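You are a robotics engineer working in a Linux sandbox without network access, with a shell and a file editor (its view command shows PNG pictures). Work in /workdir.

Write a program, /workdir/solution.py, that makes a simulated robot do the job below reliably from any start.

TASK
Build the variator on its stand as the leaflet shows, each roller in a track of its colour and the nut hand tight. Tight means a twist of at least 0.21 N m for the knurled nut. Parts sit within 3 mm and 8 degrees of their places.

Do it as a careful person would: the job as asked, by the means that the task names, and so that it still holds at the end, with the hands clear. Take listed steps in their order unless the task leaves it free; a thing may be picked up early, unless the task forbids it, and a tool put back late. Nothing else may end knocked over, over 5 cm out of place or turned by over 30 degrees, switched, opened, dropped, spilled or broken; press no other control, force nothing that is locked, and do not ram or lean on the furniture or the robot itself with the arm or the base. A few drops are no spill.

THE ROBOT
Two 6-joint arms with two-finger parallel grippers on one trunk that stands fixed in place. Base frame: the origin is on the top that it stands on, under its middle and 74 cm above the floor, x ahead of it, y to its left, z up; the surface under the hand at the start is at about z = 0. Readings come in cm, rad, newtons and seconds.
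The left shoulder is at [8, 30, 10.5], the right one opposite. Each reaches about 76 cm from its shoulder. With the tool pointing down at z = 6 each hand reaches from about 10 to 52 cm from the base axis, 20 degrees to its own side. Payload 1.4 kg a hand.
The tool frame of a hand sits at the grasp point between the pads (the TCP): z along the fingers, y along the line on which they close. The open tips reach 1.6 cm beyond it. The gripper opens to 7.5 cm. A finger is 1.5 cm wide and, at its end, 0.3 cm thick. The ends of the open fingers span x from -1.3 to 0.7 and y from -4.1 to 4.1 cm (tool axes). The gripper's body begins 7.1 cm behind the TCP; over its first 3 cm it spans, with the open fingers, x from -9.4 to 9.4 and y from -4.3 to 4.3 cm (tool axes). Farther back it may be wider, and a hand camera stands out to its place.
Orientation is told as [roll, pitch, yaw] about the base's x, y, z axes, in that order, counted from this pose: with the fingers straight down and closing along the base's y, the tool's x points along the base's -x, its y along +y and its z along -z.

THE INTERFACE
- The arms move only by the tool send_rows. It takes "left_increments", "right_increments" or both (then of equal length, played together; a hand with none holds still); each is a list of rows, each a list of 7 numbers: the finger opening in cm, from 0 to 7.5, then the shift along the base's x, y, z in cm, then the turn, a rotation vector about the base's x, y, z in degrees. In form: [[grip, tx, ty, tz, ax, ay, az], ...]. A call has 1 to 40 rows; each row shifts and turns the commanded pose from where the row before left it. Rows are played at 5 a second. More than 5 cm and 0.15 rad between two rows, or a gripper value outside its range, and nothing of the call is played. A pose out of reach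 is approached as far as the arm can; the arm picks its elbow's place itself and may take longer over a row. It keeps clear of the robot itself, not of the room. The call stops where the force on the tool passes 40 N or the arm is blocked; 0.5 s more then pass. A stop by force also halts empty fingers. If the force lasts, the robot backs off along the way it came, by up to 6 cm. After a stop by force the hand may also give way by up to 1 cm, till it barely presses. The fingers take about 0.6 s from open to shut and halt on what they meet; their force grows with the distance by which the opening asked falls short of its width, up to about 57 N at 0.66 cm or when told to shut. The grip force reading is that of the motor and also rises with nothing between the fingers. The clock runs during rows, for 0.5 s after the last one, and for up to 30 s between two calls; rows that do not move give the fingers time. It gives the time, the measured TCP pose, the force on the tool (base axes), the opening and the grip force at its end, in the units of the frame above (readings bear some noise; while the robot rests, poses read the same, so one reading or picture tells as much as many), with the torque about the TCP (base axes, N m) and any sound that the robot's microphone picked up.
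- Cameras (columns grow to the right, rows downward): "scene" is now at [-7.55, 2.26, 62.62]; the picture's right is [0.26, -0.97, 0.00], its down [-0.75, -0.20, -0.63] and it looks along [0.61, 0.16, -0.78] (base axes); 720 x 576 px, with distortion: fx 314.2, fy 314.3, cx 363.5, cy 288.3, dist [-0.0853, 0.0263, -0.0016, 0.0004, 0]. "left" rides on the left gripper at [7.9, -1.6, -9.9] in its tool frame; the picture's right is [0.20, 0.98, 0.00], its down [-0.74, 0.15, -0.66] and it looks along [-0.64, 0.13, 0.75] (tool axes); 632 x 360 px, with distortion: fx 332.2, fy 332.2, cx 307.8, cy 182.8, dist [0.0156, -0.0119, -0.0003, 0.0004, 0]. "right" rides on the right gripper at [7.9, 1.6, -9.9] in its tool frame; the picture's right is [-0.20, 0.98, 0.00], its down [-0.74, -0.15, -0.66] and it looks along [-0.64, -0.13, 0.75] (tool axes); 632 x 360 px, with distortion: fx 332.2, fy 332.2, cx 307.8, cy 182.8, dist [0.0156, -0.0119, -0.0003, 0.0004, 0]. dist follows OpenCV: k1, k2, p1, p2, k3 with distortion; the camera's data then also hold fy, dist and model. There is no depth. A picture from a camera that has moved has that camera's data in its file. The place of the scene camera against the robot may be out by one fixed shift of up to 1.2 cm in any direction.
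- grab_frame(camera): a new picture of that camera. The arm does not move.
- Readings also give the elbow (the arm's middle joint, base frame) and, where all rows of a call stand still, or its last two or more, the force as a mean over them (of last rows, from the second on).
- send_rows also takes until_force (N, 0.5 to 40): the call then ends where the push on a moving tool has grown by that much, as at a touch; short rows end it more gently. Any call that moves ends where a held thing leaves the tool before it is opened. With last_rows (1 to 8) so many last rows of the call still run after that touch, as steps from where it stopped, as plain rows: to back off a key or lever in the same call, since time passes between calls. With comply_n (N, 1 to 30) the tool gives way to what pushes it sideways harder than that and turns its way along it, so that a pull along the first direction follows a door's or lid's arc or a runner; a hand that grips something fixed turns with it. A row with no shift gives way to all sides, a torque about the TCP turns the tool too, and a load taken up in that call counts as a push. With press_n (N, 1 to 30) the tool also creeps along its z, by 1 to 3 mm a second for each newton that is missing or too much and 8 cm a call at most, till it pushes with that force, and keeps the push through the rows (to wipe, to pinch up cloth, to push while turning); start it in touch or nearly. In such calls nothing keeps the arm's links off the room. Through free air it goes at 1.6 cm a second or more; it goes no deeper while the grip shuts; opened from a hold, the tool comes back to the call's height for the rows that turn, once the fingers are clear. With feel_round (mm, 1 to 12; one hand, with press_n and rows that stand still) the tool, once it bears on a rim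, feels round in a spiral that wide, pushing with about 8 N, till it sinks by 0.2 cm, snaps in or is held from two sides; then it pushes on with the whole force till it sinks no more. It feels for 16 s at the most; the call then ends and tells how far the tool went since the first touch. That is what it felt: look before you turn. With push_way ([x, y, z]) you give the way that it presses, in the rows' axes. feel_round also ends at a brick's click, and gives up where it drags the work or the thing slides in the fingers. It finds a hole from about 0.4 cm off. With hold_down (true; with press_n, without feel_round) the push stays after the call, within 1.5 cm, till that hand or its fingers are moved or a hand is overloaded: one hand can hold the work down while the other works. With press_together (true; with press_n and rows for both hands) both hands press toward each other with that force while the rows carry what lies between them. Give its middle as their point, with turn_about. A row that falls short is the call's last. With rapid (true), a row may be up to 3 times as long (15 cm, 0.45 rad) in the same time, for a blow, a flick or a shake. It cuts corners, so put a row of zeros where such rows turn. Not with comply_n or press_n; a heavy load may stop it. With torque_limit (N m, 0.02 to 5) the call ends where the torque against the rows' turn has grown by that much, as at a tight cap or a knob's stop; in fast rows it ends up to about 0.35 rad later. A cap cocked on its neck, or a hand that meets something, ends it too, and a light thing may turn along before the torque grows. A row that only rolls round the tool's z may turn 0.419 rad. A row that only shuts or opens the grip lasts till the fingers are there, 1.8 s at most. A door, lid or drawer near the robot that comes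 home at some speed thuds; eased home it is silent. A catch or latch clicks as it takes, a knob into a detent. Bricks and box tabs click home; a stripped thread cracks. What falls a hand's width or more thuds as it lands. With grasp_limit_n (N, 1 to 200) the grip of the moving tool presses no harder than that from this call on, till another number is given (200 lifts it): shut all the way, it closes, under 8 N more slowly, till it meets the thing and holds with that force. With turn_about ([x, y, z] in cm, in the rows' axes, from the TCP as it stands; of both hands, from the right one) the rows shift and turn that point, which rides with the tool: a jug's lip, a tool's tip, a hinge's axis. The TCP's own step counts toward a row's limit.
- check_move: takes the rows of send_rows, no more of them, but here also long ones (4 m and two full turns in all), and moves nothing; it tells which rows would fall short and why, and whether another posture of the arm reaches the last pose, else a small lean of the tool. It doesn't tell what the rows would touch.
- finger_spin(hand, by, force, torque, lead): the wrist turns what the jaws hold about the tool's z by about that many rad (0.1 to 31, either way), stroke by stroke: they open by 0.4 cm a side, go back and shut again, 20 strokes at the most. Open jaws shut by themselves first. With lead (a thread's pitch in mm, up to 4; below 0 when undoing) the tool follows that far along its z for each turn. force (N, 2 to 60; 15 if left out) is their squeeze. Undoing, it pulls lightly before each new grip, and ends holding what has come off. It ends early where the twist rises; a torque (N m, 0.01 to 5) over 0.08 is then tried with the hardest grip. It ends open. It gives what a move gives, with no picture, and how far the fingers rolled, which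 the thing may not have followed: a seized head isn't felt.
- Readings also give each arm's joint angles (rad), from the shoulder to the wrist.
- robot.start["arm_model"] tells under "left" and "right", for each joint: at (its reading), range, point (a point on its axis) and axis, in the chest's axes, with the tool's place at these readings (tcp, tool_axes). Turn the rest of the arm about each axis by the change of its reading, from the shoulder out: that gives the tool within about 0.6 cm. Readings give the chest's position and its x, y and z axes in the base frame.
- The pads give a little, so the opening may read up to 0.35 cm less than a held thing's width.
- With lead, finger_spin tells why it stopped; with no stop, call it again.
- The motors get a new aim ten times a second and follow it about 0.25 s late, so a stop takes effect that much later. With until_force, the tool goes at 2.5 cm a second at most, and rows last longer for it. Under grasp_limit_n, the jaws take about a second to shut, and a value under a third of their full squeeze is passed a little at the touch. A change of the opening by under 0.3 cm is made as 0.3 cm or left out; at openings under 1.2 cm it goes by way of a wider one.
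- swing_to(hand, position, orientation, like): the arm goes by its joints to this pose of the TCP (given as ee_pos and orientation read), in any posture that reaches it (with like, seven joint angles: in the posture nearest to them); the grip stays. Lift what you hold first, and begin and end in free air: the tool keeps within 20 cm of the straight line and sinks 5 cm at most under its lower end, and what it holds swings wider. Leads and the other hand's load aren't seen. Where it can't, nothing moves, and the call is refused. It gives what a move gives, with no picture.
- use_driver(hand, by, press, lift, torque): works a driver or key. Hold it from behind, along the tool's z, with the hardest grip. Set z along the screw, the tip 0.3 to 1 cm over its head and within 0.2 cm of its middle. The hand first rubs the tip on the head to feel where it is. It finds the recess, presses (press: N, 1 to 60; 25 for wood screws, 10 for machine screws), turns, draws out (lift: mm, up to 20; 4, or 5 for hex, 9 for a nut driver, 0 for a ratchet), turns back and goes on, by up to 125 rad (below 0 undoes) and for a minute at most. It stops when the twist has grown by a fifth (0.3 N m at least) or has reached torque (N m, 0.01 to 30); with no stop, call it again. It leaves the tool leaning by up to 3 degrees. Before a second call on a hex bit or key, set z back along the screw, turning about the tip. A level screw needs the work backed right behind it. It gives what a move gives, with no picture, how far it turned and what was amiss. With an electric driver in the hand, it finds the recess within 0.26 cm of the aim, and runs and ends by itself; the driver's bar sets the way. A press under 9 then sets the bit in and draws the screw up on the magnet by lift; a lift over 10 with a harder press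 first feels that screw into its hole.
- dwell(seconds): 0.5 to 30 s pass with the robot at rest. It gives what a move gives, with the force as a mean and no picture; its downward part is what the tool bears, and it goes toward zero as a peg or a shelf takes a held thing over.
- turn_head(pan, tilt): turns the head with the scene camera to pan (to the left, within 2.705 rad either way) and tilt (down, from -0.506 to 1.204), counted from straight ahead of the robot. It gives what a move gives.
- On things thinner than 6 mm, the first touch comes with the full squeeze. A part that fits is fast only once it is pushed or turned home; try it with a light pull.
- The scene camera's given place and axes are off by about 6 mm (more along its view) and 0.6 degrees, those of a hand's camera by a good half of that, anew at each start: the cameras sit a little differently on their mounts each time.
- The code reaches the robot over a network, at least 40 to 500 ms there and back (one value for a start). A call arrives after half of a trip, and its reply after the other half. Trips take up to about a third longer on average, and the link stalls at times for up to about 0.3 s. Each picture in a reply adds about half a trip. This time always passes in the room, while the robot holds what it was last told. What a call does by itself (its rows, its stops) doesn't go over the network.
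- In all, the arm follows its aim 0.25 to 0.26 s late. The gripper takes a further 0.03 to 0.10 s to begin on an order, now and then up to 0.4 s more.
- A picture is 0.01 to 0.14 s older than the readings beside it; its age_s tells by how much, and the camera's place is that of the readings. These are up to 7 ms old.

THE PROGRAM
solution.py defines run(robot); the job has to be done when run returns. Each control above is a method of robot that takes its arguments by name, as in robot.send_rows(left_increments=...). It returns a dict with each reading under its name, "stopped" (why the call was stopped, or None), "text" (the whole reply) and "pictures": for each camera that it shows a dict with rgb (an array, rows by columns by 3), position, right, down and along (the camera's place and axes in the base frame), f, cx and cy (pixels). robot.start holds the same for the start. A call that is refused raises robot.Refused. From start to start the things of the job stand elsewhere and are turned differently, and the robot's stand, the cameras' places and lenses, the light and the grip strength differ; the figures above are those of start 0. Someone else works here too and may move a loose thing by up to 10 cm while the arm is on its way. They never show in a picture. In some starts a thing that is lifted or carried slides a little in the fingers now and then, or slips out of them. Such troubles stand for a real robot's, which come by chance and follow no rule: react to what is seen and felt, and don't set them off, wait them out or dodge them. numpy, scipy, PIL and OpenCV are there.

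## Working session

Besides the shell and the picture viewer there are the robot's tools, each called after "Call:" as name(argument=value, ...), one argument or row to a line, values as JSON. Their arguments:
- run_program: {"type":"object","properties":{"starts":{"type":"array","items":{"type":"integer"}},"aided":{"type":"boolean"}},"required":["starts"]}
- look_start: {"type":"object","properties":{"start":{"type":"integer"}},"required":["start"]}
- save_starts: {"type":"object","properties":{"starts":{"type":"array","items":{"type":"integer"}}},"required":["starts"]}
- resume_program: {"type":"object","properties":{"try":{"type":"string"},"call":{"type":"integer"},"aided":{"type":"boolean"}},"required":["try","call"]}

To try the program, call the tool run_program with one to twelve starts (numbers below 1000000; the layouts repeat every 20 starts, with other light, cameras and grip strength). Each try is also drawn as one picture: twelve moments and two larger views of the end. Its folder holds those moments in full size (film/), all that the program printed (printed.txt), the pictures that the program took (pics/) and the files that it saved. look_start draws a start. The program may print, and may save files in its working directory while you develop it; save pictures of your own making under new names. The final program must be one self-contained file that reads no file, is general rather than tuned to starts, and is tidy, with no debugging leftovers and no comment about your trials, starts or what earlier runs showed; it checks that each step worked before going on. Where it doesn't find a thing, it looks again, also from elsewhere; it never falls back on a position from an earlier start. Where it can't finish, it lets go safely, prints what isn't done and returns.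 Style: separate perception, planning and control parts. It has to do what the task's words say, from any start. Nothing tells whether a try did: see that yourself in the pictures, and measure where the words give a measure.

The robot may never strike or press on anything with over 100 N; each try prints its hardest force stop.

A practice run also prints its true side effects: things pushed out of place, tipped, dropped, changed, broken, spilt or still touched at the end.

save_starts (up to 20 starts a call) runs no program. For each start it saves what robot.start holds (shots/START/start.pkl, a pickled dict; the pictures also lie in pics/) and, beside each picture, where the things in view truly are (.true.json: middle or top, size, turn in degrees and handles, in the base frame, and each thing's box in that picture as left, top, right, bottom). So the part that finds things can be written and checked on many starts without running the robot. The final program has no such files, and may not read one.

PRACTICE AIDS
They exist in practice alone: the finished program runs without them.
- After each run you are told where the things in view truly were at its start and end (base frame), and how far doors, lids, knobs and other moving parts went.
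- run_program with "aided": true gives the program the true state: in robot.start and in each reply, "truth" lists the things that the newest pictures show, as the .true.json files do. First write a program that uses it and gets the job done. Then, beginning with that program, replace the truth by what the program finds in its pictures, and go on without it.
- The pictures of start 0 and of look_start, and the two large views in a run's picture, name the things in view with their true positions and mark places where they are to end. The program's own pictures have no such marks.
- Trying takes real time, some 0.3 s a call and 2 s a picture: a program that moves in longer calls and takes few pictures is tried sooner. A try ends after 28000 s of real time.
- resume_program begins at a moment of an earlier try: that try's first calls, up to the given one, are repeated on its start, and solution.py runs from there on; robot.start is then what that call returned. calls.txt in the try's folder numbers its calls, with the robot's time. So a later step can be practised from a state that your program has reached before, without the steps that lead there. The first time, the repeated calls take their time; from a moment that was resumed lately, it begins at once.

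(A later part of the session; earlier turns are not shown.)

```bash
cd /workdir/dev; cat src/g_planning.py
```

```text
# ======================================================================================
# Planning: viewpoints and routes
# ======================================================================================

SHUT, OPEN = 0.0, 7.5
WIDE_BERTH = 2.5  # where it is free to, the hand keeps this far off the robot itself
INWARD, OUTWARD = np.array([(0, -1, 0.7, 0, 0, 0), (0, 0, -1, 0, 0, 0)])  # two ways for the joints to lift the hand
BOWS = [size * way for size in (0, 0.03, 0.06, 0.1, 0.16, 0.24, 0.35) for way in (INWARD, OUTWARD)][1:]
POSTS = np.vstack([arc(radius, z, 1.5)[:, :3] + [x, y, 0]  # the head's post and the arms' feet
                   for x, y, radius, top in ((-2.5, 0, 3, 40), (6, 30, 6, 14), (6, -30, 6, 14))
                   for z in range(0, top, 2)])


def clearance(pose, gripper, points):
    near = apply(inv(pose), points)
    return gripper.clearance(near[norm(near + 7 * UP, axis=1) < 17])


@dataclass
class Surroundings:
    """Points on what the hand must keep clear of: known exactly, or only roughly from afar."""
    exact: np.ndarray
    rough: np.ndarray

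    def gap(self, pose, gripper):
        return min(clearance(pose, gripper, self.exact), clearance(pose, gripper, self.rough))

    def crowding(self, pose, gripper):
        """What it costs that things are near the hand at this pose; infinite if it does not fit there."""
        gap = clearance(shift(0, 0, 0.25) @ pose, gripper, self.exact)
        if gap < 0.05:
            return np.inf
        return 2 * max(0.0, 0.8 - gap) + 0.6 * max(0.0, 2 - clearance(pose, gripper, self.rough)) ** 2


def lowest(poses, opening, load=None):
    """The height of the lowest point of the hand and its load at each pose."""
    points = Gripper(opening).corners
    if load:
        points = np.vstack([points, apply(load.pose, np.vstack([load.kind.shape.cloud, np.zeros(3)]))])
    poses = np.reshape(poses, (-1, 4, 4))
    return (poses[:, 2, :3] @ points.T).min(1) + poses[:, 2, 3]


def viewpoint(model, target, sight, around, height=CRUISE - 0.6, roll=0.0, lean=0.1, sway=0.0):
    """A tool pose above `height` that has `target` at `sight` in the tool frame, or as nearly so as can be."""
    way = shift(target) @ spin(heading(target - model.base)) @ turn(sway, 0, 0)
    leans = lean + radians([*range(0, 46, 5), -6, -11, -16, -21])
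    poses = np.array([way @ turn(0, -angle, 0) @ spin(roll) @ DOWN @ shift(-np.array(at) - back * UP)
                      for at, angle, back in product((sight, (0.5, 0, 8)), leans, range(8))])
    gripper = Gripper(OPEN)
    for pose in poses[(model.solve(poses, margin=WIDE_BERTH)[1] > ROOM) & (lowest(poses, OPEN) > height)]:
        if around.gap(pose, gripper) > 1.2:
            return pose
    return None


def climb(model, joints, opening, load):
    """Joint rows that lift the hand and its load to the cruising height.

    The hand leans outward where the wrist needs it and, once it has risen, moves out if it is near the robot.
    """
    pose = model.true_poses(joints)[0]
    outward = unit((pose[:3, 3] - model.base) * [1, 1, 0])
    rows, step = [joints], np.zeros(6)
    while (missing := model.cruise - lowest(model.true_poses(rows[-1]), opening, load)[0]) > 0.2 and step[2] < 25:
        steps = [step + np.r_[out * outward + min(missing, 1.6) * UP, lean * np.cross(outward, UP)]
                 for out in ((0, 0.8, 1.6) if step[2] else (0,)) for lean in radians(np.arange(0, 12, 1.5))]
        found, room = model.solve([moved(pose, step, FINGERTIP) for step in steps], rows[-1],
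                                  margin=min(0.3 + 0.5 * step[2], WIDE_BERTH))
        best = np.minimum(room, ROOM).argmax()
        rows.append(found[best])
        step = steps[best]
    return rows


def sweep(model, start, end, bow=BOWS[0]):
    """Joint rows from `start` to `end`, eased at both ends and short enough to be played."""
    count = 3 if bow.any() else 1
    while True:
        ease = np.linspace(0, 1, count + 1)[:, None]
        ease = ease - 0.08 * np.sin(2 * pi * ease)
        rows = start + (end - start) * ease + bow * np.sin(pi * ease)
        poses = model.read_poses(rows)
        steps = np.array([step_between(a, b) for a, b in zip(poses, poses[1:])])
        excess = max(norm(steps[:, :3], axis=1).max() / 3.5, norm(steps[:, 3:], axis=1).max() / 0.125)
        if excess <= 1:
            return list(rows[1:])
        count = max(count + 1, int(count * excess))


def route(model, start, end, opening, load, around):
    """Joint rows from `start` straight up, over everything, and straight down to `end`."""
    up, down = (climb(model, joints, opening, load) for joints in (start, end))
    gripper, overs = Gripper(opening), []
    for bow in BOWS:
        over = sweep(model, up[-1], down[-1], bow)
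        rows = np.array([up[-1]] + over)
        poses, room = model.true_poses(rows), model.room(rows, WIDE_BERTH)
        gaps = [around.gap(pose, gripper) for pose in poses]
        short = max(model.cruise - 0.35 - lowest(poses, opening, load).min(),
                    min(2, gaps[0], gaps[-1]) - 0.4 - min(gaps),
                    15 * (min(ROOM, room[0], room[-1]) - room.min()) - 0.2)
        overs.append((short, over))
        if short <= 0:
            break

    def rows_through(stops):
        return [row for a, b in zip(stops, stops[1:]) for row in sweep(model, a, b)]
    return rows_through(up) + min(overs, key=lambda over: over[0])[1] + rows_through(down[::-1])


# ======================================================================================
# Planning: grips, and where to take the part with them
# ======================================================================================

LEANS = radians([-10, 0, 8, 15, 22, 29, 36])  # of a hand that brings a part to its seat
NUT_LEANS = radians([0, 8, 15, 22])
WIDE_LEANS = radians(np.linspace(-33, 37, 29))  # as far as the gripper can lean over the table
TIPS_BACK = radians(31)  # a part that is let go with less tilt than this settles upright
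FIRST_TURN = 1.0  # the nut is turned this far onto its thread before the fingers first open


@dataclass
class Load:
    """A part between the fingers, with its pose in the tool frame."""
    kind: Kind
    pose: np.ndarray
    width: float


@dataclass
class Transfer:
    """One hand takes a part with the tool at `grip` (in the part's frame) and brings it to `goal`."""
    side: str
    grip: np.ndarray
    width: float
    goal: np.ndarray
    cost: float
    seat: int = None  # which of the seats the goal is; None for a spot on the table


def holding(tip, way, lean):
    """The tool pose with its fingertips at `tip`, heading `way` and leaning about the closing line."""
    return shift(tip) @ spin(way) @ turn(0, -lean, 0) @ DOWN @ shift(-FINGERTIP)


LEANING = np.array([holding(np.zeros(3), 0, lean) for lean in WIDE_LEANS])


def upright_grips(kind, leans):
    """Tool poses on the upright part, in its frame, and what each costs."""
    ways = list(product(kind.headings, leans))
    poses = [holding((kind.floor + 0.57 * abs(np.sin(lean))) * UP, way, lean) for way, lean in ways]
    return np.array(poses), np.array([((lean - 0.25) / 0.45) ** 2 for _, lean in ways])


def righting_grips(kind, pose):
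    """Tool poses in the frame of a part that has fallen over, each with the width that the fingers meet."""
    x, y, z = pose[:3, :3].T
    if kind.shape is SLIDE:
        lines = [(heading(line), width) for line, width in ((x, 1.2), (y, kind.width)) if abs(line[2]) < 0.45]
    elif kind.shape in ROLLERS:
        lines = [(a, np.ptp(apply(spin(-a) @ pose, kind.shape.cloud)[:, 0])) for a in heading(y) + angles(6, pi)]
    else:
        lines = [(heading(z) + pi / 2, kind.width)]
    pinch, ground = apply(pose, kind.shape.middle + 0.2 * UP), apply(pose, kind.shape.cloud)[:, 2].min()
    grips = []
    for (line, width), side, lean in product(lines, (-1, 1), WIDE_LEANS[::2]):
        tool = holding(pinch, line + side * pi / 2, lean)
        depth = min((lowest(tool, width)[0] - ground - 0.15) / np.cos(lean), 0.45)
        grips.append((inv(pose) @ tool @ shift(0, 0, depth), width))
    return grips


def strain(model, poses, rise):
    """What it costs to take each pose and to go `rise` straight up from it; infinite if out of reach."""
    shape = np.shape(poses)[:-2]
    joints, room = model.solve(poses)
    room = np.minimum(room, model.solve(shift(0, 0, rise) @ np.reshape(poses, (-1, 4, 4)))[1])
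    cost = 0.06 / np.maximum(room, ROOM) + 0.25 * joints[:, 5] ** 2 + 2 * (joints[:, 4] - pi / 2) ** 2
    return np.where(room > ROOM, cost, np.inf).reshape(shape)


def taking_cost(model, kind, pose, grips):
    """What it costs to take the part at `pose` with each grip; infinite if the hand would meet the table."""
    tools = pose @ grips
    ground = apply(pose, kind.shape.cloud)[:, 2].min()
    clear = (-tools[:, 2, 2] > np.cos(radians(41))) & (lowest(tools, kind.width) > ground + 0.05)
    return np.where(clear, strain(model, tools, 1.8), np.inf)


def cheapest(costs, extra):
    """The index and cost of the cheapest entry once the slow `extra(*index)`, never below 0, is added."""
    best, least = None, np.inf
    for flat in np.argsort(costs, axis=None):
        index = np.unravel_index(flat, costs.shape)
        if costs[index] >= least:
            break
        if (cost := costs[index] + extra(*index)) < least:
            best, least = index, cost
    return best, least


def resting(shape, pose, spot):
    """The part, turned as in `pose`, with its middle over the spot and touching it."""
    return shift(spot - [*apply(pose, shape.middle)[:2], apply(pose, shape.cloud)[:, 2].min()]) @ pose


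def setting_down(kind, grip):
    """The part's attitude, as upright as this grip allows over the table, and the tilt that is left."""
    poses = LEANING @ inv(grip)
    heights = poses[:, 2, :3]  # of the part's axes; rollers and the bush look the same in more than one attitude
    if kind.shape in ROLLERS:
        tilts = np.arcsin(np.abs(heights[:, 1]).clip(0, 1))
    else:
        tilts = np.arccos((np.abs(heights[:, 2]) if kind.shape is BUSH else heights[:, 2]).clip(-1, 1))
    best = ((tilts / 0.2) ** 2 + (WIDE_LEANS / 0.8) ** 2).argmin()
    return poses[best], tilts[best]


def spread_out(spots, stand, count=10):
    """A few of the spots, those near the stand first, and none near another."""
    chosen = []
    for spot in sorted(spots, key=lambda spot: norm(spot - stand[:3, 3])):
        if len(chosen) < count and all(norm(spot - other) > 7 for other in chosen):
            chosen.append(spot)
    return chosen


def plan_setting_down(models, kind, grips, spots, around, onward=lambda pose: 0.0):
    """The best transfer to a spot, of `grips` (side, grip, width, cost); `onward` is the cost from where it rests."""
    plans = []
    for side, grip, width, cost in grips:
        attitude, tilt = setting_down(kind, grip)
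        cost += (tilt / 0.3) ** 2 if tilt < TIPS_BACK else 8 + 3 * tilt
        goals = np.array([resting(kind.shape, spin(a) @ attitude, spot) for spot in spots for a in angles(12)])
        costs = cost + strain(models[side], goals @ grip, 1.8)
        plans += [Transfer(side, grip, width, goal, cost) for goal, cost in zip(goals, costs) if cost < np.inf]

    def extra(i):
        plan = plans[i]
        cost = around.crowding(plan.goal @ plan.grip, Gripper(plan.width + 0.5))
        return cost if cost == np.inf else cost + onward(levelled(upright(kind, plan.goal), kind.shape.middle))
    index, _ = cheapest(np.array([plan.cost for plan in plans]), extra)
    return index and plans[index[0]]


def plan_stroke(models, nut, rise, around):
    """The arm and the tool poses of the longest clockwise stroke that can be given to the nut, seated at `nut`."""
    kind, gripper, strokes = KINDS["nut"], Gripper(KINDS["nut"].width + 1.0), []
    for (side, model), lean in product(models.items(), NUT_LEANS):
        tip = apply(nut, (kind.floor + 0.57 * np.sin(lean)) * UP)
        ways = heading(nut[:3, 3] - model.base) - np.arange(-2, 2, 0.11)
        poses = np.array([holding(tip, way, lean) for way in ways])
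        clear = [clearance(pose, gripper, around.rough) > 1.5 for pose in poses]
        able = np.isfinite(strain(model, poses, rise)) & clear
        for run in np.split(np.arange(len(ways)), np.flatnonzero(np.diff(able)) + 1):
            spare = max(len(run) - 25, 0) // 2
            if able[run[0]] and len(run) > 6:
                strokes.append((min(len(run), 25) - 12 * lean, side, poses[run[spare:len(run) - spare]]))
    if not strokes:
        raise Trouble("no hand can turn the nut")
    return max(strokes, key=lambda stroke: stroke[0])[1:]


def screwed(pose, nut, angle):
    """The pose turned clockwise about the nut's axis."""
    return nut @ spin(-angle) @ inv(nut) @ pose


class Planner:
    """Finds how to bring a part to one of its `seats`, which it enters from `rise` above."""

    def __init__(self, models, kind, seats, rise, around):
        self.models, self.kind, self.seats, self.around = models, kind, np.array(seats), around
        self.endings = {side: self._endings(model, rise) for side, model in models.items()}
        self.onward_costs = {}

    def _endings(self, model, rise):
        """The grips that this arm can bring to a seat, each with the best seat and its cost."""
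        leans = {NUT: NUT_LEANS[:3], PLATE: LEANS[:-1]}.get(self.kind.shape, LEANS)
        grips, costs = upright_grips(self.kind, leans)
        table = costs[:, None] + strain(model, self.seats[None] @ grips[:, None], rise)
        if self.kind.shape is NUT:
            table += strain(model, self.seats[None] @ spin(-FIRST_TURN) @ grips[:, None], 0)
        gripper = Gripper(self.kind.width + 0.3)
        best = [cheapest(row, lambda seat: self.around.crowding(self.seats[seat] @ grip, gripper))
                for grip, row in zip(grips, table)]
        return [(grip, index[0], cost) for grip, (index, cost) in zip(grips, best) if index]

    def direct(self, pose):
        """The best transfer from `pose` straight to a seat, or None."""
        plans, gripper = [], Gripper(self.kind.width + 1.0)
        for side, endings in self.endings.items():
            if endings:
                grips, seats, costs = map(np.array, zip(*endings))
                index, cost = cheapest(costs + taking_cost(self.models[side], self.kind, pose, grips),
                                       lambda i: self.around.crowding(pose @ grips[i], gripper))
                if index:
                    plans.append(Transfer(side, grips[index], self.kind.width, self.seats[seats[index]], cost,
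                                          seats[index]))
        return min(plans, key=lambda plan: plan.cost, default=None)

    def staged(self, pose, spots):
        """The best transfer from `pose` to a spot where the part stands upright and can be seated from, or None."""
        kind = self.kind
        if tilt_of(pose) < TIPS_BACK:
            grips = [(grip, kind.width, cost) for grip, cost in zip(*upright_grips(kind, WIDE_LEANS[1::3]))]
        else:
            grips = [(grip, width, 0.0) for grip, width in righting_grips(kind, pose)]
        takes = []
        for side, model in self.models.items():
            efforts = taking_cost(model, kind, pose, np.reshape([grip[0] for grip in grips], (-1, 4, 4)))
            takes += [(side, grip, width, cost / 3 + effort + self.around.crowding(pose @ grip, Gripper(width + 1.0)))
                      for (grip, width, cost), effort in zip(grips, efforts) if effort < np.inf]
        takes.sort(key=lambda take: take[3] + 10 * setting_down(kind, take[1])[1])
        return plan_setting_down(self.models, kind, takes[:8], spots, self.around, self._onward)

    def _onward(self, rest):
        """What the next transfer would cost, from where the part is left at `rest`."""
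        kind, standing = self.kind, tilt_of(rest) < TIPS_BACK
        alike = standing and len(kind.headings) > 2
        key = (*np.round(rest[:2, 3] / 3), *np.round(rest[:3, :3].ravel() * (0 if alike else 4)))
        if key not in self.onward_costs:
            if standing:
                cost = getattr(self.direct(rest), "cost", np.inf)
            else:
                grips = np.array([grip for grip, _ in righting_grips(kind, rest)])
                tilts = np.array([setting_down(kind, grip)[1] for grip in grips])
                costs = np.min([taking_cost(model, kind, rest, grips) for model in self.models.values()], 0)
                cost = (costs + np.where(tilts < TIPS_BACK, 0, 10 + 5 * tilts)).min()
            self.onward_costs[key] = 0.4 * min(cost, 50)
        return self.onward_costs[key]


# ======================================================================================
# Planning: the steps of the leaflet
# ======================================================================================

@dataclass(eq=False)
class Step:
    """Parts of one kind go to their places, each of which is a list of equally good seats in the stand's frame."""
    kind: Kind
    places: list
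    entry: float  # the height over its seat at which the part first meets something
    slack: float  # from this height it slides home by itself
    twist: float = radians(6)  # how far it may end turned about the upright
    filled: dict = field(default_factory=dict)  # the pose of the part in each place that has one

    @property
    def seats(self):
        """The seats of the places that are still empty."""
        return [seat for index, place in enumerate(self.places) if index not in self.filled for seat in place]

    def seat_of(self, pose):
        """The seat that a part with this pose in the stand's frame sits in, or None."""
        shape = self.kind.shape
        for seat in self.seats:
            off = step_between(seat, upright(self.kind, pose), shape.middle)
            turned = 0 if shape in (BUSH, NUT) else abs(off[5])
            if norm(off[:3]) < 0.35 and norm(off[3:5]) < min(0.28 / shape.radius, 0.15) and turned < self.twist:
                return seat
        return None

    def fill(self, pose):
        """Counts the part with this pose in the stand's frame as fitted."""
        seat = self.seat_of(pose)
        place = next(index for index, place in enumerate(self.places) if any(other is seat for other in place))
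        self.filled[place] = seat @ spin(heading((inv(seat) @ pose)[:3, 0]))


ON_COLLAR = shift(0, 0, 3.0)
IN_TRACK = shift(2.9, 0, 2.22)  # this and the next two are in the pulley's frame
ON_BUSH = shift(0, 0, 2.6)
ON_RIB = shift(4.15, 0, 3.6)
ON_PLATE = shift(0, 0, 8.25)


def first_steps(way):
    """The bush, and the pulley with one of its ribs along `way`."""
    return [Step(KINDS["bush"], [[ON_COLLAR @ spin(a) for a in angles(12)]], 6.25, 4.0),
            Step(KINDS["pulley"], [[ON_COLLAR @ spin(way + a) for a in angles(6)]], 4.0, 1.5, pi / 6)]


def later_steps(pulley):
    """What goes into and onto the pulley."""
    def tracks(first):
        return [[pulley @ spin(first + a) @ IN_TRACK @ spin(b) for b in angles(2)] for a in angles(3)]
    return [Step(KINDS["red roller"], tracks(-pi / 6), 1.0, 0.4),
            Step(KINDS["blue roller"], tracks(pi / 6), 1.0, 0.4),
            Step(KINDS["ramp plate"], [[pulley @ spin(a) @ ON_BUSH for a in angles(3)]], 2.25, 0.7, radians(1.0)),
            Step(KINDS["slide piece"], [[pulley @ spin(a) @ ON_RIB] for a in angles(3)], 1.3, 0.25),
            Step(KINDS["nut"], [[ON_PLATE @ spin(a) for a in angles(12)]], 1.05, 1.0)]
```

```bash
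cd /workdir/dev; cat src/i_cell.py
```

```text
# ======================================================================================
# Control: both arms among the things on the table
# ======================================================================================

PARKED = np.array([0.0, -0.6, 2.1, -0.2, pi / 2, 0.0])  # joints: out of the way and out of the scene picture


def is_parked(arm):
    return np.abs(arm.joints - PARKED).max() < 0.1


class Cell:
    """The arms, and what is known of the things around them."""

    def __init__(self, robot):
        self.robot = robot
        self.arms = {side: Arm(robot, side) for side in SIDES}
        self.models = {side: arm.model for side, arm in self.arms.items()}
        self.assembly, self.stand = Assembly([(STAND, np.eye(4))]), None
        self.table = None  # the newest view from afar
        self.fixed = POSTS
        self.loose = []  # leads to the parts that are still to be fitted

    def around(self, but=None):
        """The surroundings, less any loose part that is near the place `but`."""
        loose = [lead.cloud for lead in self.loose if but is None or norm((lead.place - but)[:2]) > 3.2]
        exact = np.zeros((0, 3)) if self.stand is None else apply(self.stand, self.assembly.cloud)
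        return Surroundings(exact, np.vstack([self.fixed] + loose))

    def spots(self, kind):
        return spread_out(self.table.free_spots(kind.shape.radius + 1.6), self.stand)

    def go_joints(self, arm, joints):
        arm.play(route(arm.model, arm.wanted, joints, max(arm.width, arm.order), arm.load, self.around()))

    def park(self, arm):
        if not is_parked(arm):
            self.go_joints(arm, PARKED)

    def go(self, arm, pose, over=False):
        """Brings the hand to the pose or, with `over`, to the cruising height above it."""
        for other in self.arms.values():
            if other is not arm:
                self.park(other)
        joints, room = arm.model.solve(pose)
        if room[0] < -0.1:
            raise OutOfReach(f"the {arm.side} arm cannot reach that far")
        self.go_joints(arm, climb(arm.model, joints[0], arm.width, arm.load)[-1] if over else joints[0])

    def look(self, arm):
        picture = arm.look()
        picture.screens[self.assembly] = self.stand
        return picture

    def view(self, target, sight, rolls, arms=None):
        """A picture of the target from above by the nearest arm that can take it, or None."""
        arms = sorted(arms or self.arms.values(), key=lambda arm: norm(target - arm.model.base) + 8 * is_parked(arm))
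        for arm, roll in product(arms, radians(rolls)):
            pose = viewpoint(arm.model, target, sight, self.around(), roll=roll)
            if pose is not None and not self._behind_shaft(target, (pose @ arm.mount)[:3, 3]):
                with suppress(OutOfReach):
                    arm.order = OPEN
                    self.go(arm, pose)
                    picture = self.look(arm)
                    picture.arm, picture.roll = arm, np.degrees(roll)
                    return picture
        return None

    def _behind_shaft(self, target, eye):
        tip = apply(self.stand, 9 * UP)
        return norm((target - tip)[:2]) > 2 and off_segment(tip, target, eye) < 1.2


# ======================================================================================
# Control: looking for things
# ======================================================================================

HEAD_POSES = [(0.0, 1.1), (0.4, 1.0), (-0.4, 1.0)]
STAND_VIEWS = radians([(0, 10, 0), (-70, 5, -15), (-100, 28, 10), (0, 35, 0), (100, 28, -10), (70, 5, 15), (0, -8, 0)])
SWEEP = np.array([(x, side * y, BOARD_TOP)  # looks at these places cover the table
                  for x, y in ((11, 11), (9, 44), (22, 9), (20, 26), (21, 41), (20, 52), (36, 9), (36, 26), (36, 43))
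                  for side in (1, -1)])
IN_VIEW = (-2.5, 0, 9.5)  # in the tool frame: well in the picture, and between the open fingers
CLEAR, FAIR, DOUBTFUL = 0.46, 0.4, 0.33  # scores of a sighting


class Lookout:
    """Takes the cameras to where they show what is needed."""

    def __init__(self, cell):
        self.cell = cell
        self.followed = []  # the places of sightings that have not led to a part in the hand
        self.last_found, self.misses = np.zeros(3), 0
        self.top_roll = -45  # the assembly is searched from either side in turn

    def _scene(self):
        cell = self.cell
        for arm in cell.arms.values():
            cell.park(arm)
        cell.table = TopView(Picture(cell.robot.grab_frame(camera="scene")["pictures"]["scene"]))
        cell.fixed = np.vstack([POSTS, cell.table.fences()])
        cell.models["right"].wall = cell.table.wall()
        return cell.table

    def find_stand(self):
        for pan, tilt in HEAD_POSES:
            self.cell.robot.turn_head(pan=pan, tilt=tilt)
            self.cell.stand = self._scene().stand()
            if self.cell.stand is not None:
                return
        raise Trouble("the stand is not to be seen")

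    def survey(self, wanted):
        """Looks over the table from afar; `wanted` tells how many parts of each kind are still loose."""
        cell = self.cell
        picture = self._scene().picture
        near, far = (sight_assembly(picture, cell.assembly, cell.stand, reach) for reach in (1, 12))
        note('survey', near.score, far.score, far.pose[:3, 3] - cell.stand[:3, 3])  # DEBUG
        if far.score > max(0.2, 1.3 * near.score) and norm(far.pose[:2, 3] - cell.stand[:2, 3]) > 1.2:
            cell.stand = shift(*far.pose[:2, 3], 0) @ spin(heading(cell.stand[:3, 0]))
            self.register(cell.view(apply(cell.stand, 5 * UP), IN_VIEW, (0, 50, -50)), 2.5)
        picture.screens = {cell.assembly: cell.stand}
        cell.loose = [lead for kind, count in wanted.items() for lead in cell.table.leads(kind, cell.stand)[:count]]

    def calibrate(self, arm):
        """Learns the errors of the arm and its camera from views of the bare stand."""
        cell, stand = self.cell, self.cell.stand
        pictures, seen = [], {}

        def sight(picture, reach):
            fit = sight_stand(picture, stand, reach)
            note('stand', arm.side, fit.score, step_between(stand, fit.pose) * DEG, show=(picture, [(STAND, fit.pose)]))  # DEBUG
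            seen.pop(picture, None)
            if fit.score > 0.3:
                seen[picture] = inv(picture.pose) @ fit.pose

        def learn():
            joints = np.array([picture.joints for picture in seen])
            return arm.model.calibrate(joints, arm.mount @ np.array(list(seen.values())), stand)

        for roll, lean, sway in STAND_VIEWS:
            pose = viewpoint(arm.model, apply(stand, 4 * UP), (-2.5, 0, 9), cell.around(),
                             10.5 if seen else 12.5, roll, lean, sway)
            if pose is not None:
                with suppress(OutOfReach):
                    cell.go(arm, pose)
                    pictures.append(arm.look())
                    sight(pictures[-1], 3.5 if len(seen) < 2 else 1.6)
                if seen:
                    learn()
        if len(seen) < 4:
            raise Setback(f"the {arm.side} camera does not show the stand")
        mounts = [step_between(arm.read_mount, picture.read_mount) for picture in pictures]
        arm.read_mount = moved(arm.read_mount, np.mean(mounts, 0))
        arm.mount = sight_fingers(pictures, arm.mount)
        for picture in pictures:
            arm.place_picture(picture)
            sight(picture, 1.2)
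        misses = learn()
        note('calibrated', len(seen), misses, np.degrees(arm.model.errors[:6]), arm.model.errors[12:15])  # DEBUG
        if (misses < 4).sum() < max(4, len(misses) - 1):
            raise Setback(f"the {arm.side} arm's views of the stand disagree")

    def register(self, picture, reach=0.6):
        """Takes the assembly to be where this picture shows it; it may have been pushed or turned."""
        cell = self.cell
        if picture is None:
            raise Setback("no camera can be brought over the stand")
        fit = sight_assembly(picture, cell.assembly, cell.stand, reach)
        if fit.score < 0.4:
            other = sight_assembly(picture, cell.assembly, cell.stand, 2.5, radians(range(-56, 57, 8)))
            note('    wide register', fit.score, other.score)  # DEBUG
            fit = other if other.score > 1.15 * fit.score else fit
        note('    register', fit.score, step_between(cell.stand, fit.pose, cell.assembly.middle) * DEG)  # DEBUG
        if fit.score < (0.1 if norm((fit.pose - cell.stand)[:2, 3]) < 0.4 else 0.2):
            raise Setback("the assembly is not where it was")
        cell.stand = picture.screens[cell.assembly] = fit.pose

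    def find(self, step, on_assembly):
        """The pose of a part for this step. `on_assembly` says that one may have been left there.

        What the scene picture suggests is looked at first, then the whole table, from where the last find was.
        """
        cell, kind = self.cell, step.kind
        top = np.r_[cell.stand[:2, 3], apply(step.seats[0], kind.shape.middle)[2] + 0.5]
        leads = [lead.place for lead in cell.table.leads(kind, cell.stand)[:8]]
        places = SWEEP + apply(spin(2.4 * self.misses), [4.0 * bool(self.misses), 0, kind.shape.half_height])
        pose = self._search(kind, top, [([top, top] * on_assembly, DOUBTFUL if kind.shape in ROLLERS else FAIR),
                                        (leads + [top, top] * (not on_assembly), FAIR),
                                        (sorted(places, key=lambda place: norm(place - self.last_found)), DOUBTFUL)])
        if pose is None:
            self.misses += 1
            raise Setback(f"no {kind.name} is to be seen")
        self.last_found = pose[:3, 3]
        self.followed.append(self.last_found)
        return pose

    def _search(self, kind, top, stages):
        """A clear sighting ends the search; a doubtful one is taken if it is enough once its stage is through."""
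        best, examined = Fit(None, 0.0), []
        for places, enough in stages:
            for place in places:
                if place is not top and any(norm((place - other)[:2]) < 2 for other in examined):
                    continue
                for fit in self._sightings(kind, place, place is top, examined):
                    best = max(best, self._discounted(fit), key=lambda fit: fit.score)
                    if best.score > CLEAR:
                        return best.pose
            if best.score > enough:
                return best.pose
        return None

    def _discounted(self, fit):
        """A doubtful sighting is followed up once, a clear one twice and after that only as a last resort."""
        tries = sum(norm(fit.pose[:3, 3] - at) < 1.5 for at in self.followed)
        if fit.score > CLEAR:
            return fit if tries < 2 else Fit(fit.pose, DOUBTFUL + 0.01)
        return fit if tries < 1 else Fit(fit.pose, 0.0)

    def _sightings(self, kind, place, on_top, examined):
        """Looks at the place and yields the loose parts that may lie around it, the likeliest first."""
        cell, shape = self.cell, kind.shape
        self.top_roll *= (-1) ** on_top
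        picture = cell.view(place, IN_VIEW, (self.top_roll if on_top else -45) * np.array([1, -1, 0, 2, -2]))
        if picture is None:
            return
        if on_top:
            self.register(picture)
        view = TopView(picture, place[2] - shape.half_height, cell.table.uprights)
        near = [lead.place for lead in view.leads(kind, cell.stand) if norm(lead.place - place) < (8 if on_top else 13)]
        fitted = [apply(cell.stand @ pose, shape.middle) for other, pose in cell.assembly.pieces if other is shape]
        found = []
        for at, reach in [(place, 3.0)] + [(at, 1.8) for at in near[:5 + len(fitted) * on_top]]:
            known = fitted + [apply(fits[0].pose, shape.middle) for fits in found if fits[0].score > CLEAR]
            if all(norm(at - other) > 1.2 for other in known):
                fits = sight_loose(picture, kind, at, reach, unit(at - picture.pose[:3, 3]) if on_top else None)
                if all(norm(apply(fits[0].pose, shape.middle) - other) > 1.2 for other in known):
                    found.append(fits)
        examined.extend(at for at in [place] + near[:5] if norm(at - place) < 6 and not on_top)
        for fits in sorted(found, key=lambda fits: -fits[0].score)[:3]:
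            note('  first', kind.name, fits[0].score, apply(fits[0].pose, shape.middle), np.degrees(tilt_of(upright(kind, fits[0].pose))), show=(picture, [(shape, fits[0].pose)]))  # DEBUG
            if fits[0].score > DOUBTFUL:
                fit = self._look_again(picture, kind, fits)
                if cell.assembly.overlap(shape, inv(cell.stand) @ fit.pose) < 0.24:
                    yield fit

    def _look_again(self, first, kind, fits):
        """The part of which `first` gave these fits, as that picture and one from another side show it."""
        cell, shape = self.cell, kind.shape
        place = apply(fits[0].pose, shape.middle)
        rolls = sorted((-95, -45, 0, 45, 95), key=lambda roll: abs(abs(roll - first.roll) - 90))
        second = cell.view(place, IN_VIEW, [roll for roll in rolls if abs(roll - first.roll) > 30], [first.arm])
        if second is None:
            return Fit(upright(kind, fits[0].pose), 0.85 * fits[0].score)
        if norm(place[:2] - cell.stand[:2, 3]) < 7:
            stand = cell.stand
            self.register(second)
            second.pose = stand @ inv(cell.stand) @ second.pose
            second.screens = {second.gripper: stand @ inv(cell.stand) @ second.tool, cell.assembly: stand}
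            cell.stand = stand
        fit = sight_twice(first, second, kind, fits)
        note('  twice', kind.name, fit.score, apply(fit.pose, shape.middle), np.degrees(tilt_of(fit.pose)), np.degrees(heading(fit.pose[:3, 0])), show=(second, [(shape, fit.pose)]))  # DEBUG
        return Fit(fit.pose, min(fit.score, fits[0].score))

    def sight_seat(self, shape, seat):
        """The fit, in the stand's frame, of a part that should be at this seat but is not counted to the assembly."""
        cell = self.cell
        place = apply(cell.stand @ seat, shape.middle)
        picture = cell.view(place, (-1, 0, 7.5), (0, -45, 45))
        if picture is not None:
            picture.screens[shape] = cell.stand @ seat
        self.register(picture)
        fit = sight_again(picture, shape, cell.stand @ seat, spread(0.15, 0.03, 1.5, 3), 0.3)
        pose = inv(cell.stand) @ fit.pose
        note('confirm', fit.score, step_between(seat, pose, shape.middle) * DEG, norm(pose[:2, 3]), show=(picture, [(shape, fit.pose), (cell.assembly, cell.stand)]))  # DEBUG
        return Fit(pose, fit.score)

    def confirm(self, step, seat):
        """The pose in the stand's frame of the part that was let go at this seat; it must be seen to sit there."""
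        fit = self.sight_seat(step.kind.shape, seat)
        if fit.score < DOUBTFUL or step.seat_of(fit.pose) is None:
            raise Setback(f"the {step.kind.name} is not seen in its seat")
        return fit.pose

    def nut_height(self, arm, seat, expected):
        """How far over its seat the nut is, as seen between the open fingers."""
        picture = self.cell.look(arm)
        self.register(picture)
        seat = self.cell.stand @ seat
        fit = search([picture], NUT, [seat @ shift(0, 0, expected)], np.outer(np.arange(-1, 1.1, 0.1), UP), 0.1,
                     spread(0.03, 0.5, 1, 1))[0]
        note('  nut', fit.score, step_between(seat, fit.pose) * DEG, show=(picture, [(NUT, fit.pose)]))  # DEBUG
        if fit.score < 0.3:
            raise Setback("the nut is not on the shaft")
        return max(step_between(seat, fit.pose)[2], 0.0)
```

```bash
cd /workdir/dev; cat src/j_job.py
```

```text
# ======================================================================================
# Control: handling the parts
# ======================================================================================

HOVER = 1.8  # the hand looks at a part from this far over its grip
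NUDGES = 0.1 * np.array([(0, 0), (0, 0), (1, 0), (-1, 0), (0, 1), (0, -1), (2, 0), (-2, 0)])  # ahead and to the left
LIGHT_GRIP = 12  # N: enough to run the nut down
TIGHTEN, PROOF = 0.38, 0.25  # N m: the nut is tightened with the first and must not give under the second


class Handler:
    """Takes parts, sets them down and puts them in their seats."""

    def __init__(self, cell, lookout):
        self.cell, self.lookout = cell, lookout

    def take(self, arm, kind, pose, plan):
        """Grips the part that lies at `pose` and lifts it clear."""
        closing = (pose @ plan.grip)[:3, 1]
        up = unit(UP - closing[2] * closing)
        arm.order = plan.width + 1.4
        self.cell.go(arm, shift(HOVER * up) @ pose @ plan.grip)
        picture = self.cell.look(arm)
        fit = sight_under(picture, kind.shape, pose)
        note('  hover', fit.score, step_between(pose, fit.pose, kind.shape.middle) * DEG, show=(picture, [(kind.shape, fit.pose)]))  # DEBUG
        if fit.score < 0.3:
            raise Setback(f"the {kind.name} is not where it was")
        goal = fit.pose @ plan.grip
        arm.order = plan.width + 1.0
        arm.line(shift(up) @ goal)
        arm.settle(shift(up) @ goal, 0.1, 2)
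        arm.line(goal, 0.3, free=False)
        note('  at grip', arm.miss(goal) * DEG)  # DEBUG
        arm.fingers(SHUT)
        arm.load = Load(kind, centred(inv(arm.pose) @ fit.pose, inv(plan.grip), kind.shape.middle), plan.width)
        note('  shut', arm.width, arm.miss(goal) * DEG)  # DEBUG
        if arm.holds():
            arm.line(shift(HOVER * up) @ goal, 0.5)
        if not arm.holds():
            raise Setback(f"the fingers missed the {kind.name}")
        self._sight_load(arm)

    def _sight_load(self, arm):
        """Looks how the part lies between the fingers; returns the picture."""
        picture, shape = self.cell.look(arm), arm.load.kind.shape
        arm.load.pose = sight_held(picture, shape, arm.load.pose)
        note('  held', show=(picture, [(shape, picture.tool @ arm.load.pose)]))  # DEBUG
        picture.screens[shape] = picture.tool @ arm.load.pose
        return picture

    def _aim(self, arm, seat, reach):
        """Looks at the held part and at the assembly; returns the tool pose that seats the part."""
        self.lookout.register(self._sight_load(arm), reach)
        return self.cell.stand @ seat @ inv(arm.load.pose)

    def insert(self, arm, step, seat):
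        """Lowers the held part into its seat, trying a little to each side if it catches."""
        cell, over = self.cell, shift(0, 0, step.entry + 0.35)
        cell.go(arm, cell.stand @ seat @ inv(arm.load.pose), over=True)
        goal = self._aim(arm, seat, 1.5)
        if cell.around().crowding(shift(0, 0, 0.1) @ goal, Gripper(arm.width)) == np.inf:
            raise Setback(f"the {step.kind.name} has slid too far in the fingers")
        cell.go(arm, over @ goal)
        for nudge in NUDGES:
            goal = self._aim(arm, seat, 0.4)
            goal = shift(apply(spin(heading(-goal[:3, 0])), np.r_[nudge, 0])) @ goal
            arm.settle(over @ goal, 0.04, 6)
            note('    settled', nudge, arm.miss(over @ goal) * DEG)  # DEBUG
            miss = arm.lower(goal)
            if miss[2] < step.slack and norm(miss[:2]) < 0.45:
                return
            arm.line(over @ goal, 0.4)
        raise Setback(f"the {step.kind.name} does not go in")

    def set_down(self, arm, goal):
        """Puts the held part down at `goal` on the table."""
        tool = goal @ inv(arm.load.pose)
        self.cell.go(arm, shift(HOVER * UP) @ tool)
        arm.lower(tool, beyond=1.2)
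        arm.let_go()

    def start_thread(self, arm, step, seat):
        """Sets the held nut on the shaft and turns it under a light push, till a pull shows that it has caught."""
        for _ in range(3):
            self.insert(arm, step, seat)
            start, nut, arm.load = shift(0, 0, -0.45) @ arm.pose, arm.load, None
            arm.twist([screwed(start, self.cell.stand, a) for a in np.linspace(0.1, FIRST_TURN, 10)], 0.2)
            turned = arm.pose
            arm.line(shift(0, 0, 1.2) @ turned, 0.3, free=False)
            note('  pull', arm.miss(turned) * DEG, arm.reply[arm.side + '_ft_force'])  # DEBUG
            if arm.miss(turned)[2] < 0.6:
                return
            arm.load = nut
        raise Setback("the nut does not catch the thread")

    def tighten(self, step):
        """Runs the nut down the thread with a light grip, then tightens it and tries it."""
        cell, seat = self.cell, step.seats[0]
        side, stroke = plan_stroke(cell.models, cell.stand @ seat, step.entry, cell.around())
        arm, height = cell.arms[side], step.entry
        note('  stroke', side, len(stroke), np.degrees(np.arccos(min(1, -stroke[0][2, 2]))))  # DEBUG
        stroke = inv(cell.stand) @ stroke
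        arm.order = step.kind.width + 2.4
        cell.go(arm, shift(0, 0, height) @ cell.stand @ stroke[0])
        arm.order = step.kind.width + 1.1
        drops = [shift(0, 0, -drop) for drop in np.linspace(0, 0.15, len(stroke))]
        for count in range(int(12 * 2 * pi / (0.11 * len(stroke)))):
            if count % 4 == 0:
                height = self.lookout.nut_height(arm, seat, height)
            if self._stroke(arm, shift(0, 0, height) @ cell.stand @ drops @ stroke, LIGHT_GRIP, 0.15) is not None:
                break
        if self.lookout.nut_height(arm, seat, 0.1) > 0.3:
            raise Setback("the nut does not run down the thread")
        slow = [screwed(cell.stand @ stroke[0], cell.stand, a) for a in np.arange(38) * 0.012]
        for _ in range(8):
            if self._stroke(arm, slow, 200, TIGHTEN) is not None:
                gave = self._stroke(arm, slow, 200, PROOF)
                note('  proof', gave)  # DEBUG
                if gave is not None and gave < radians(3):
                    arm.rise()
                    return
        raise Setback("the nut does not come tight")

    @staticmethod
    def _stroke(arm, poses, grip, torque):
        """Grips the nut, turns it through the poses, opens and goes back.

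        Returns the angle at which the twist reached `torque`, or None if it did not.
        """
        opening, width = arm.order, KINDS["nut"].width
        arm.line(poses[0])
        arm.fingers(SHUT, grip)
        if abs(arm.width - width) > 0.5:
            raise Setback("the fingers missed the nut")
        start = arm.pose
        met = arm.twist(poses[1:], torque)
        angle = abs(step_between(start, arm.pose)[5])
        note('    stroke', met, np.degrees(angle), arm.miss(poses[-1])[:3], arm.reply[arm.side + '_torque'])  # DEBUG
        arm.fingers(opening)
        reached = np.argmin([norm(arm.miss(pose)[3:]) for pose in poses])
        arm.follow(poses[reached::-1], hold=0)
        return angle if met else None

    def free_hands(self):
        """Sets down what a hand still holds, and lifts the hands clear."""
        cell = self.cell
        for arm in cell.arms.values():
            if arm.holds():
                arm.rise()
                load = arm.load
                plan = plan_setting_down(cell.models, load.kind, [(arm.side, inv(load.pose), load.width, 0.0)],
                                         cell.spots(load.kind), cell.around())
                if not plan:
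                    raise Trouble(f"there is no room to set the {load.kind.name} down")
                self.set_down(arm, plan.goal)
            elif arm.order == SHUT:
                arm.let_go()


# ======================================================================================
# The job
# ======================================================================================

ATTEMPTS = 10


class Job:
    def __init__(self, robot):
        self.cell = Cell(robot)
        self.lookout = Lookout(self.cell)
        self.handler = Handler(self.cell, self.lookout)
        self.steps = []  # as far as their seats are known

    @property
    def wanted(self):
        """How many parts of each kind are still to be fitted."""
        fitted = {step.kind: len(step.filled) for step in self.steps}
        return {kind: (3 if kind.shape in (*ROLLERS, SLIDE) else 1) - fitted.get(kind, 0) for kind in KINDS.values()}

    def update_assembly(self):
        pieces = [(step.kind.shape, pose) for step in self.steps for pose in step.filled.values()]
        self.cell.assembly = Assembly([(STAND, np.eye(4))] + pieces)

    def prepare(self):
        """Finds the stand and calibrates both arms on it."""
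        todo = list(self.cell.arms.values())
        for _ in range(4):
            try:
                self.lookout.find_stand()
                while todo:
                    self.lookout.calibrate(todo[-1])
                    todo.pop()
                return
            except Setback as setback:
                print(f"Again: {setback}.")
        raise Trouble("the arms cannot be calibrated on the stand")

    def attempt(self, step, again):
        """One go at one part. Returns its pose in the stand's frame once it is seen in a seat."""
        cell, kind = self.cell, step.kind
        self.handler.free_hands()
        self.lookout.survey(self.wanted)
        pose = self.lookout.find(step, again)
        there = inv(cell.stand) @ pose
        if kind.shape is NUT and norm(there[:3, 3] - step.seats[0][:3, 3] - 0.5 * UP) < 0.9 and tilt_of(there) < 0.1:
            seat = step.seats[0]
        elif step.seat_of(there) is not None:
            return there
        elif (seat := self.carry(step, pose)) is None:
            return None
        if kind.shape is NUT:
            self.handler.tighten(step)
        return self.lookout.confirm(step, seat)

    def carry(self, step, pose):
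        """Brings the part from `pose` to a seat, which is returned, or else to a spot where it lies better."""
        cell, kind = self.cell, step.kind
        planner = Planner(cell.models, kind, [cell.stand @ seat for seat in step.seats], step.entry + 0.35,
                          cell.around(but=apply(pose, kind.shape.middle)))
        plan = planner.direct(pose) or planner.staged(pose, cell.spots(kind))
        if not plan:
            raise Setback(f"no hand can take the {kind.name} as it lies")
        arm = cell.arms[plan.side]
        note('plan', kind.name, plan.side, plan.seat, plan.cost, 'lean', np.degrees(np.arccos(-(np.array([pose, plan.goal]) @ plan.grip)[:, 2, 2].clip(-1, 1))), plan.goal[:3, 3], arm.model.solve(np.array([pose, plan.goal]) @ plan.grip)[0].ravel())  # DEBUG
        self.handler.take(arm, kind, pose, plan)
        self.lookout.followed.pop()
        if plan.seat is None:
            self.handler.set_down(arm, plan.goal)
            return None
        put_in = self.handler.start_thread if kind.shape is NUT else self.handler.insert
        put_in(arm, step, step.seats[plan.seat])
        arm.let_go()
        return step.seats[plan.seat]

    def fit_one(self, step):
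        again = False
        for _ in range(ATTEMPTS):
            try:
                pose = self.attempt(step, again)
            except Setback as setback:
                print(f"Again: {setback}.")
                note('SETBACK', setback)  # DEBUG
                pose, again = None, True
            if pose is not None:
                step.fill(pose)
                self.update_assembly()
                return
        raise Trouble(f"the {step.kind.name} could not be fitted")

    def recheck(self, step):
        """Looks at each fitted part of the step again; the place of one that is gone counts as empty."""
        for place in list(step.filled):
            pose = step.filled.pop(place)
            self.update_assembly()
            with suppress(Setback):
                if self.lookout.sight_seat(step.kind.shape, pose).score < 0.22:
                    print(f"Again: a {step.kind.name} has left its seat.")
                    continue
            step.filled[place] = pose
        self.update_assembly()

    def complete(self, *steps):
        """Fits the parts of these steps and makes sure that fitting one has not unseated another."""
        self.steps += [step for step in steps if step not in self.steps]
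        for _ in range(3):
            for step in steps:
                while step.seats:
                    self.fit_one(step)
            for step in steps:
                if len(step.places) > 1:
                    self.recheck(step)
            if not any(step.seats for step in steps):
                return
        raise Trouble("the parts do not stay in their seats")

    def run(self):
        self.prepare()
        bush, pulley = first_steps(heading(self.cell.stand[:3, 3] - self.cell.models["right"].base))
        self.complete(bush, pulley)
        red, blue, plate, slides, nut = later_steps(pulley.filled[0])
        self.complete(red, blue)
        self.complete(plate, slides)
        for model in self.cell.models.values():
            model.cruise = CRUISE + 1.5  # the nut stands above the shaft's end till it is run down
        self.complete(slides, nut)

    def withdraw(self):
        """Empties the hands and takes them out of the way."""
        for _ in range(3):
            try:
                self.handler.free_hands()
                for arm in self.cell.arms.values():
                    self.cell.park(arm)
                return
            except (Setback, Trouble) as reason:
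                print(f"While withdrawing: {reason}.")


def run(robot):
    job = Job(robot)
    try:
        job.run()
        print("The variator is built.")
    except Trouble as trouble:
        missing = ", ".join(f"{count} x {kind.name}" for kind, count in job.wanted.items() if count)
        print(f"Not done: {trouble}. Still to be fitted: {missing}.")
    finally:
        job.withdraw()
```

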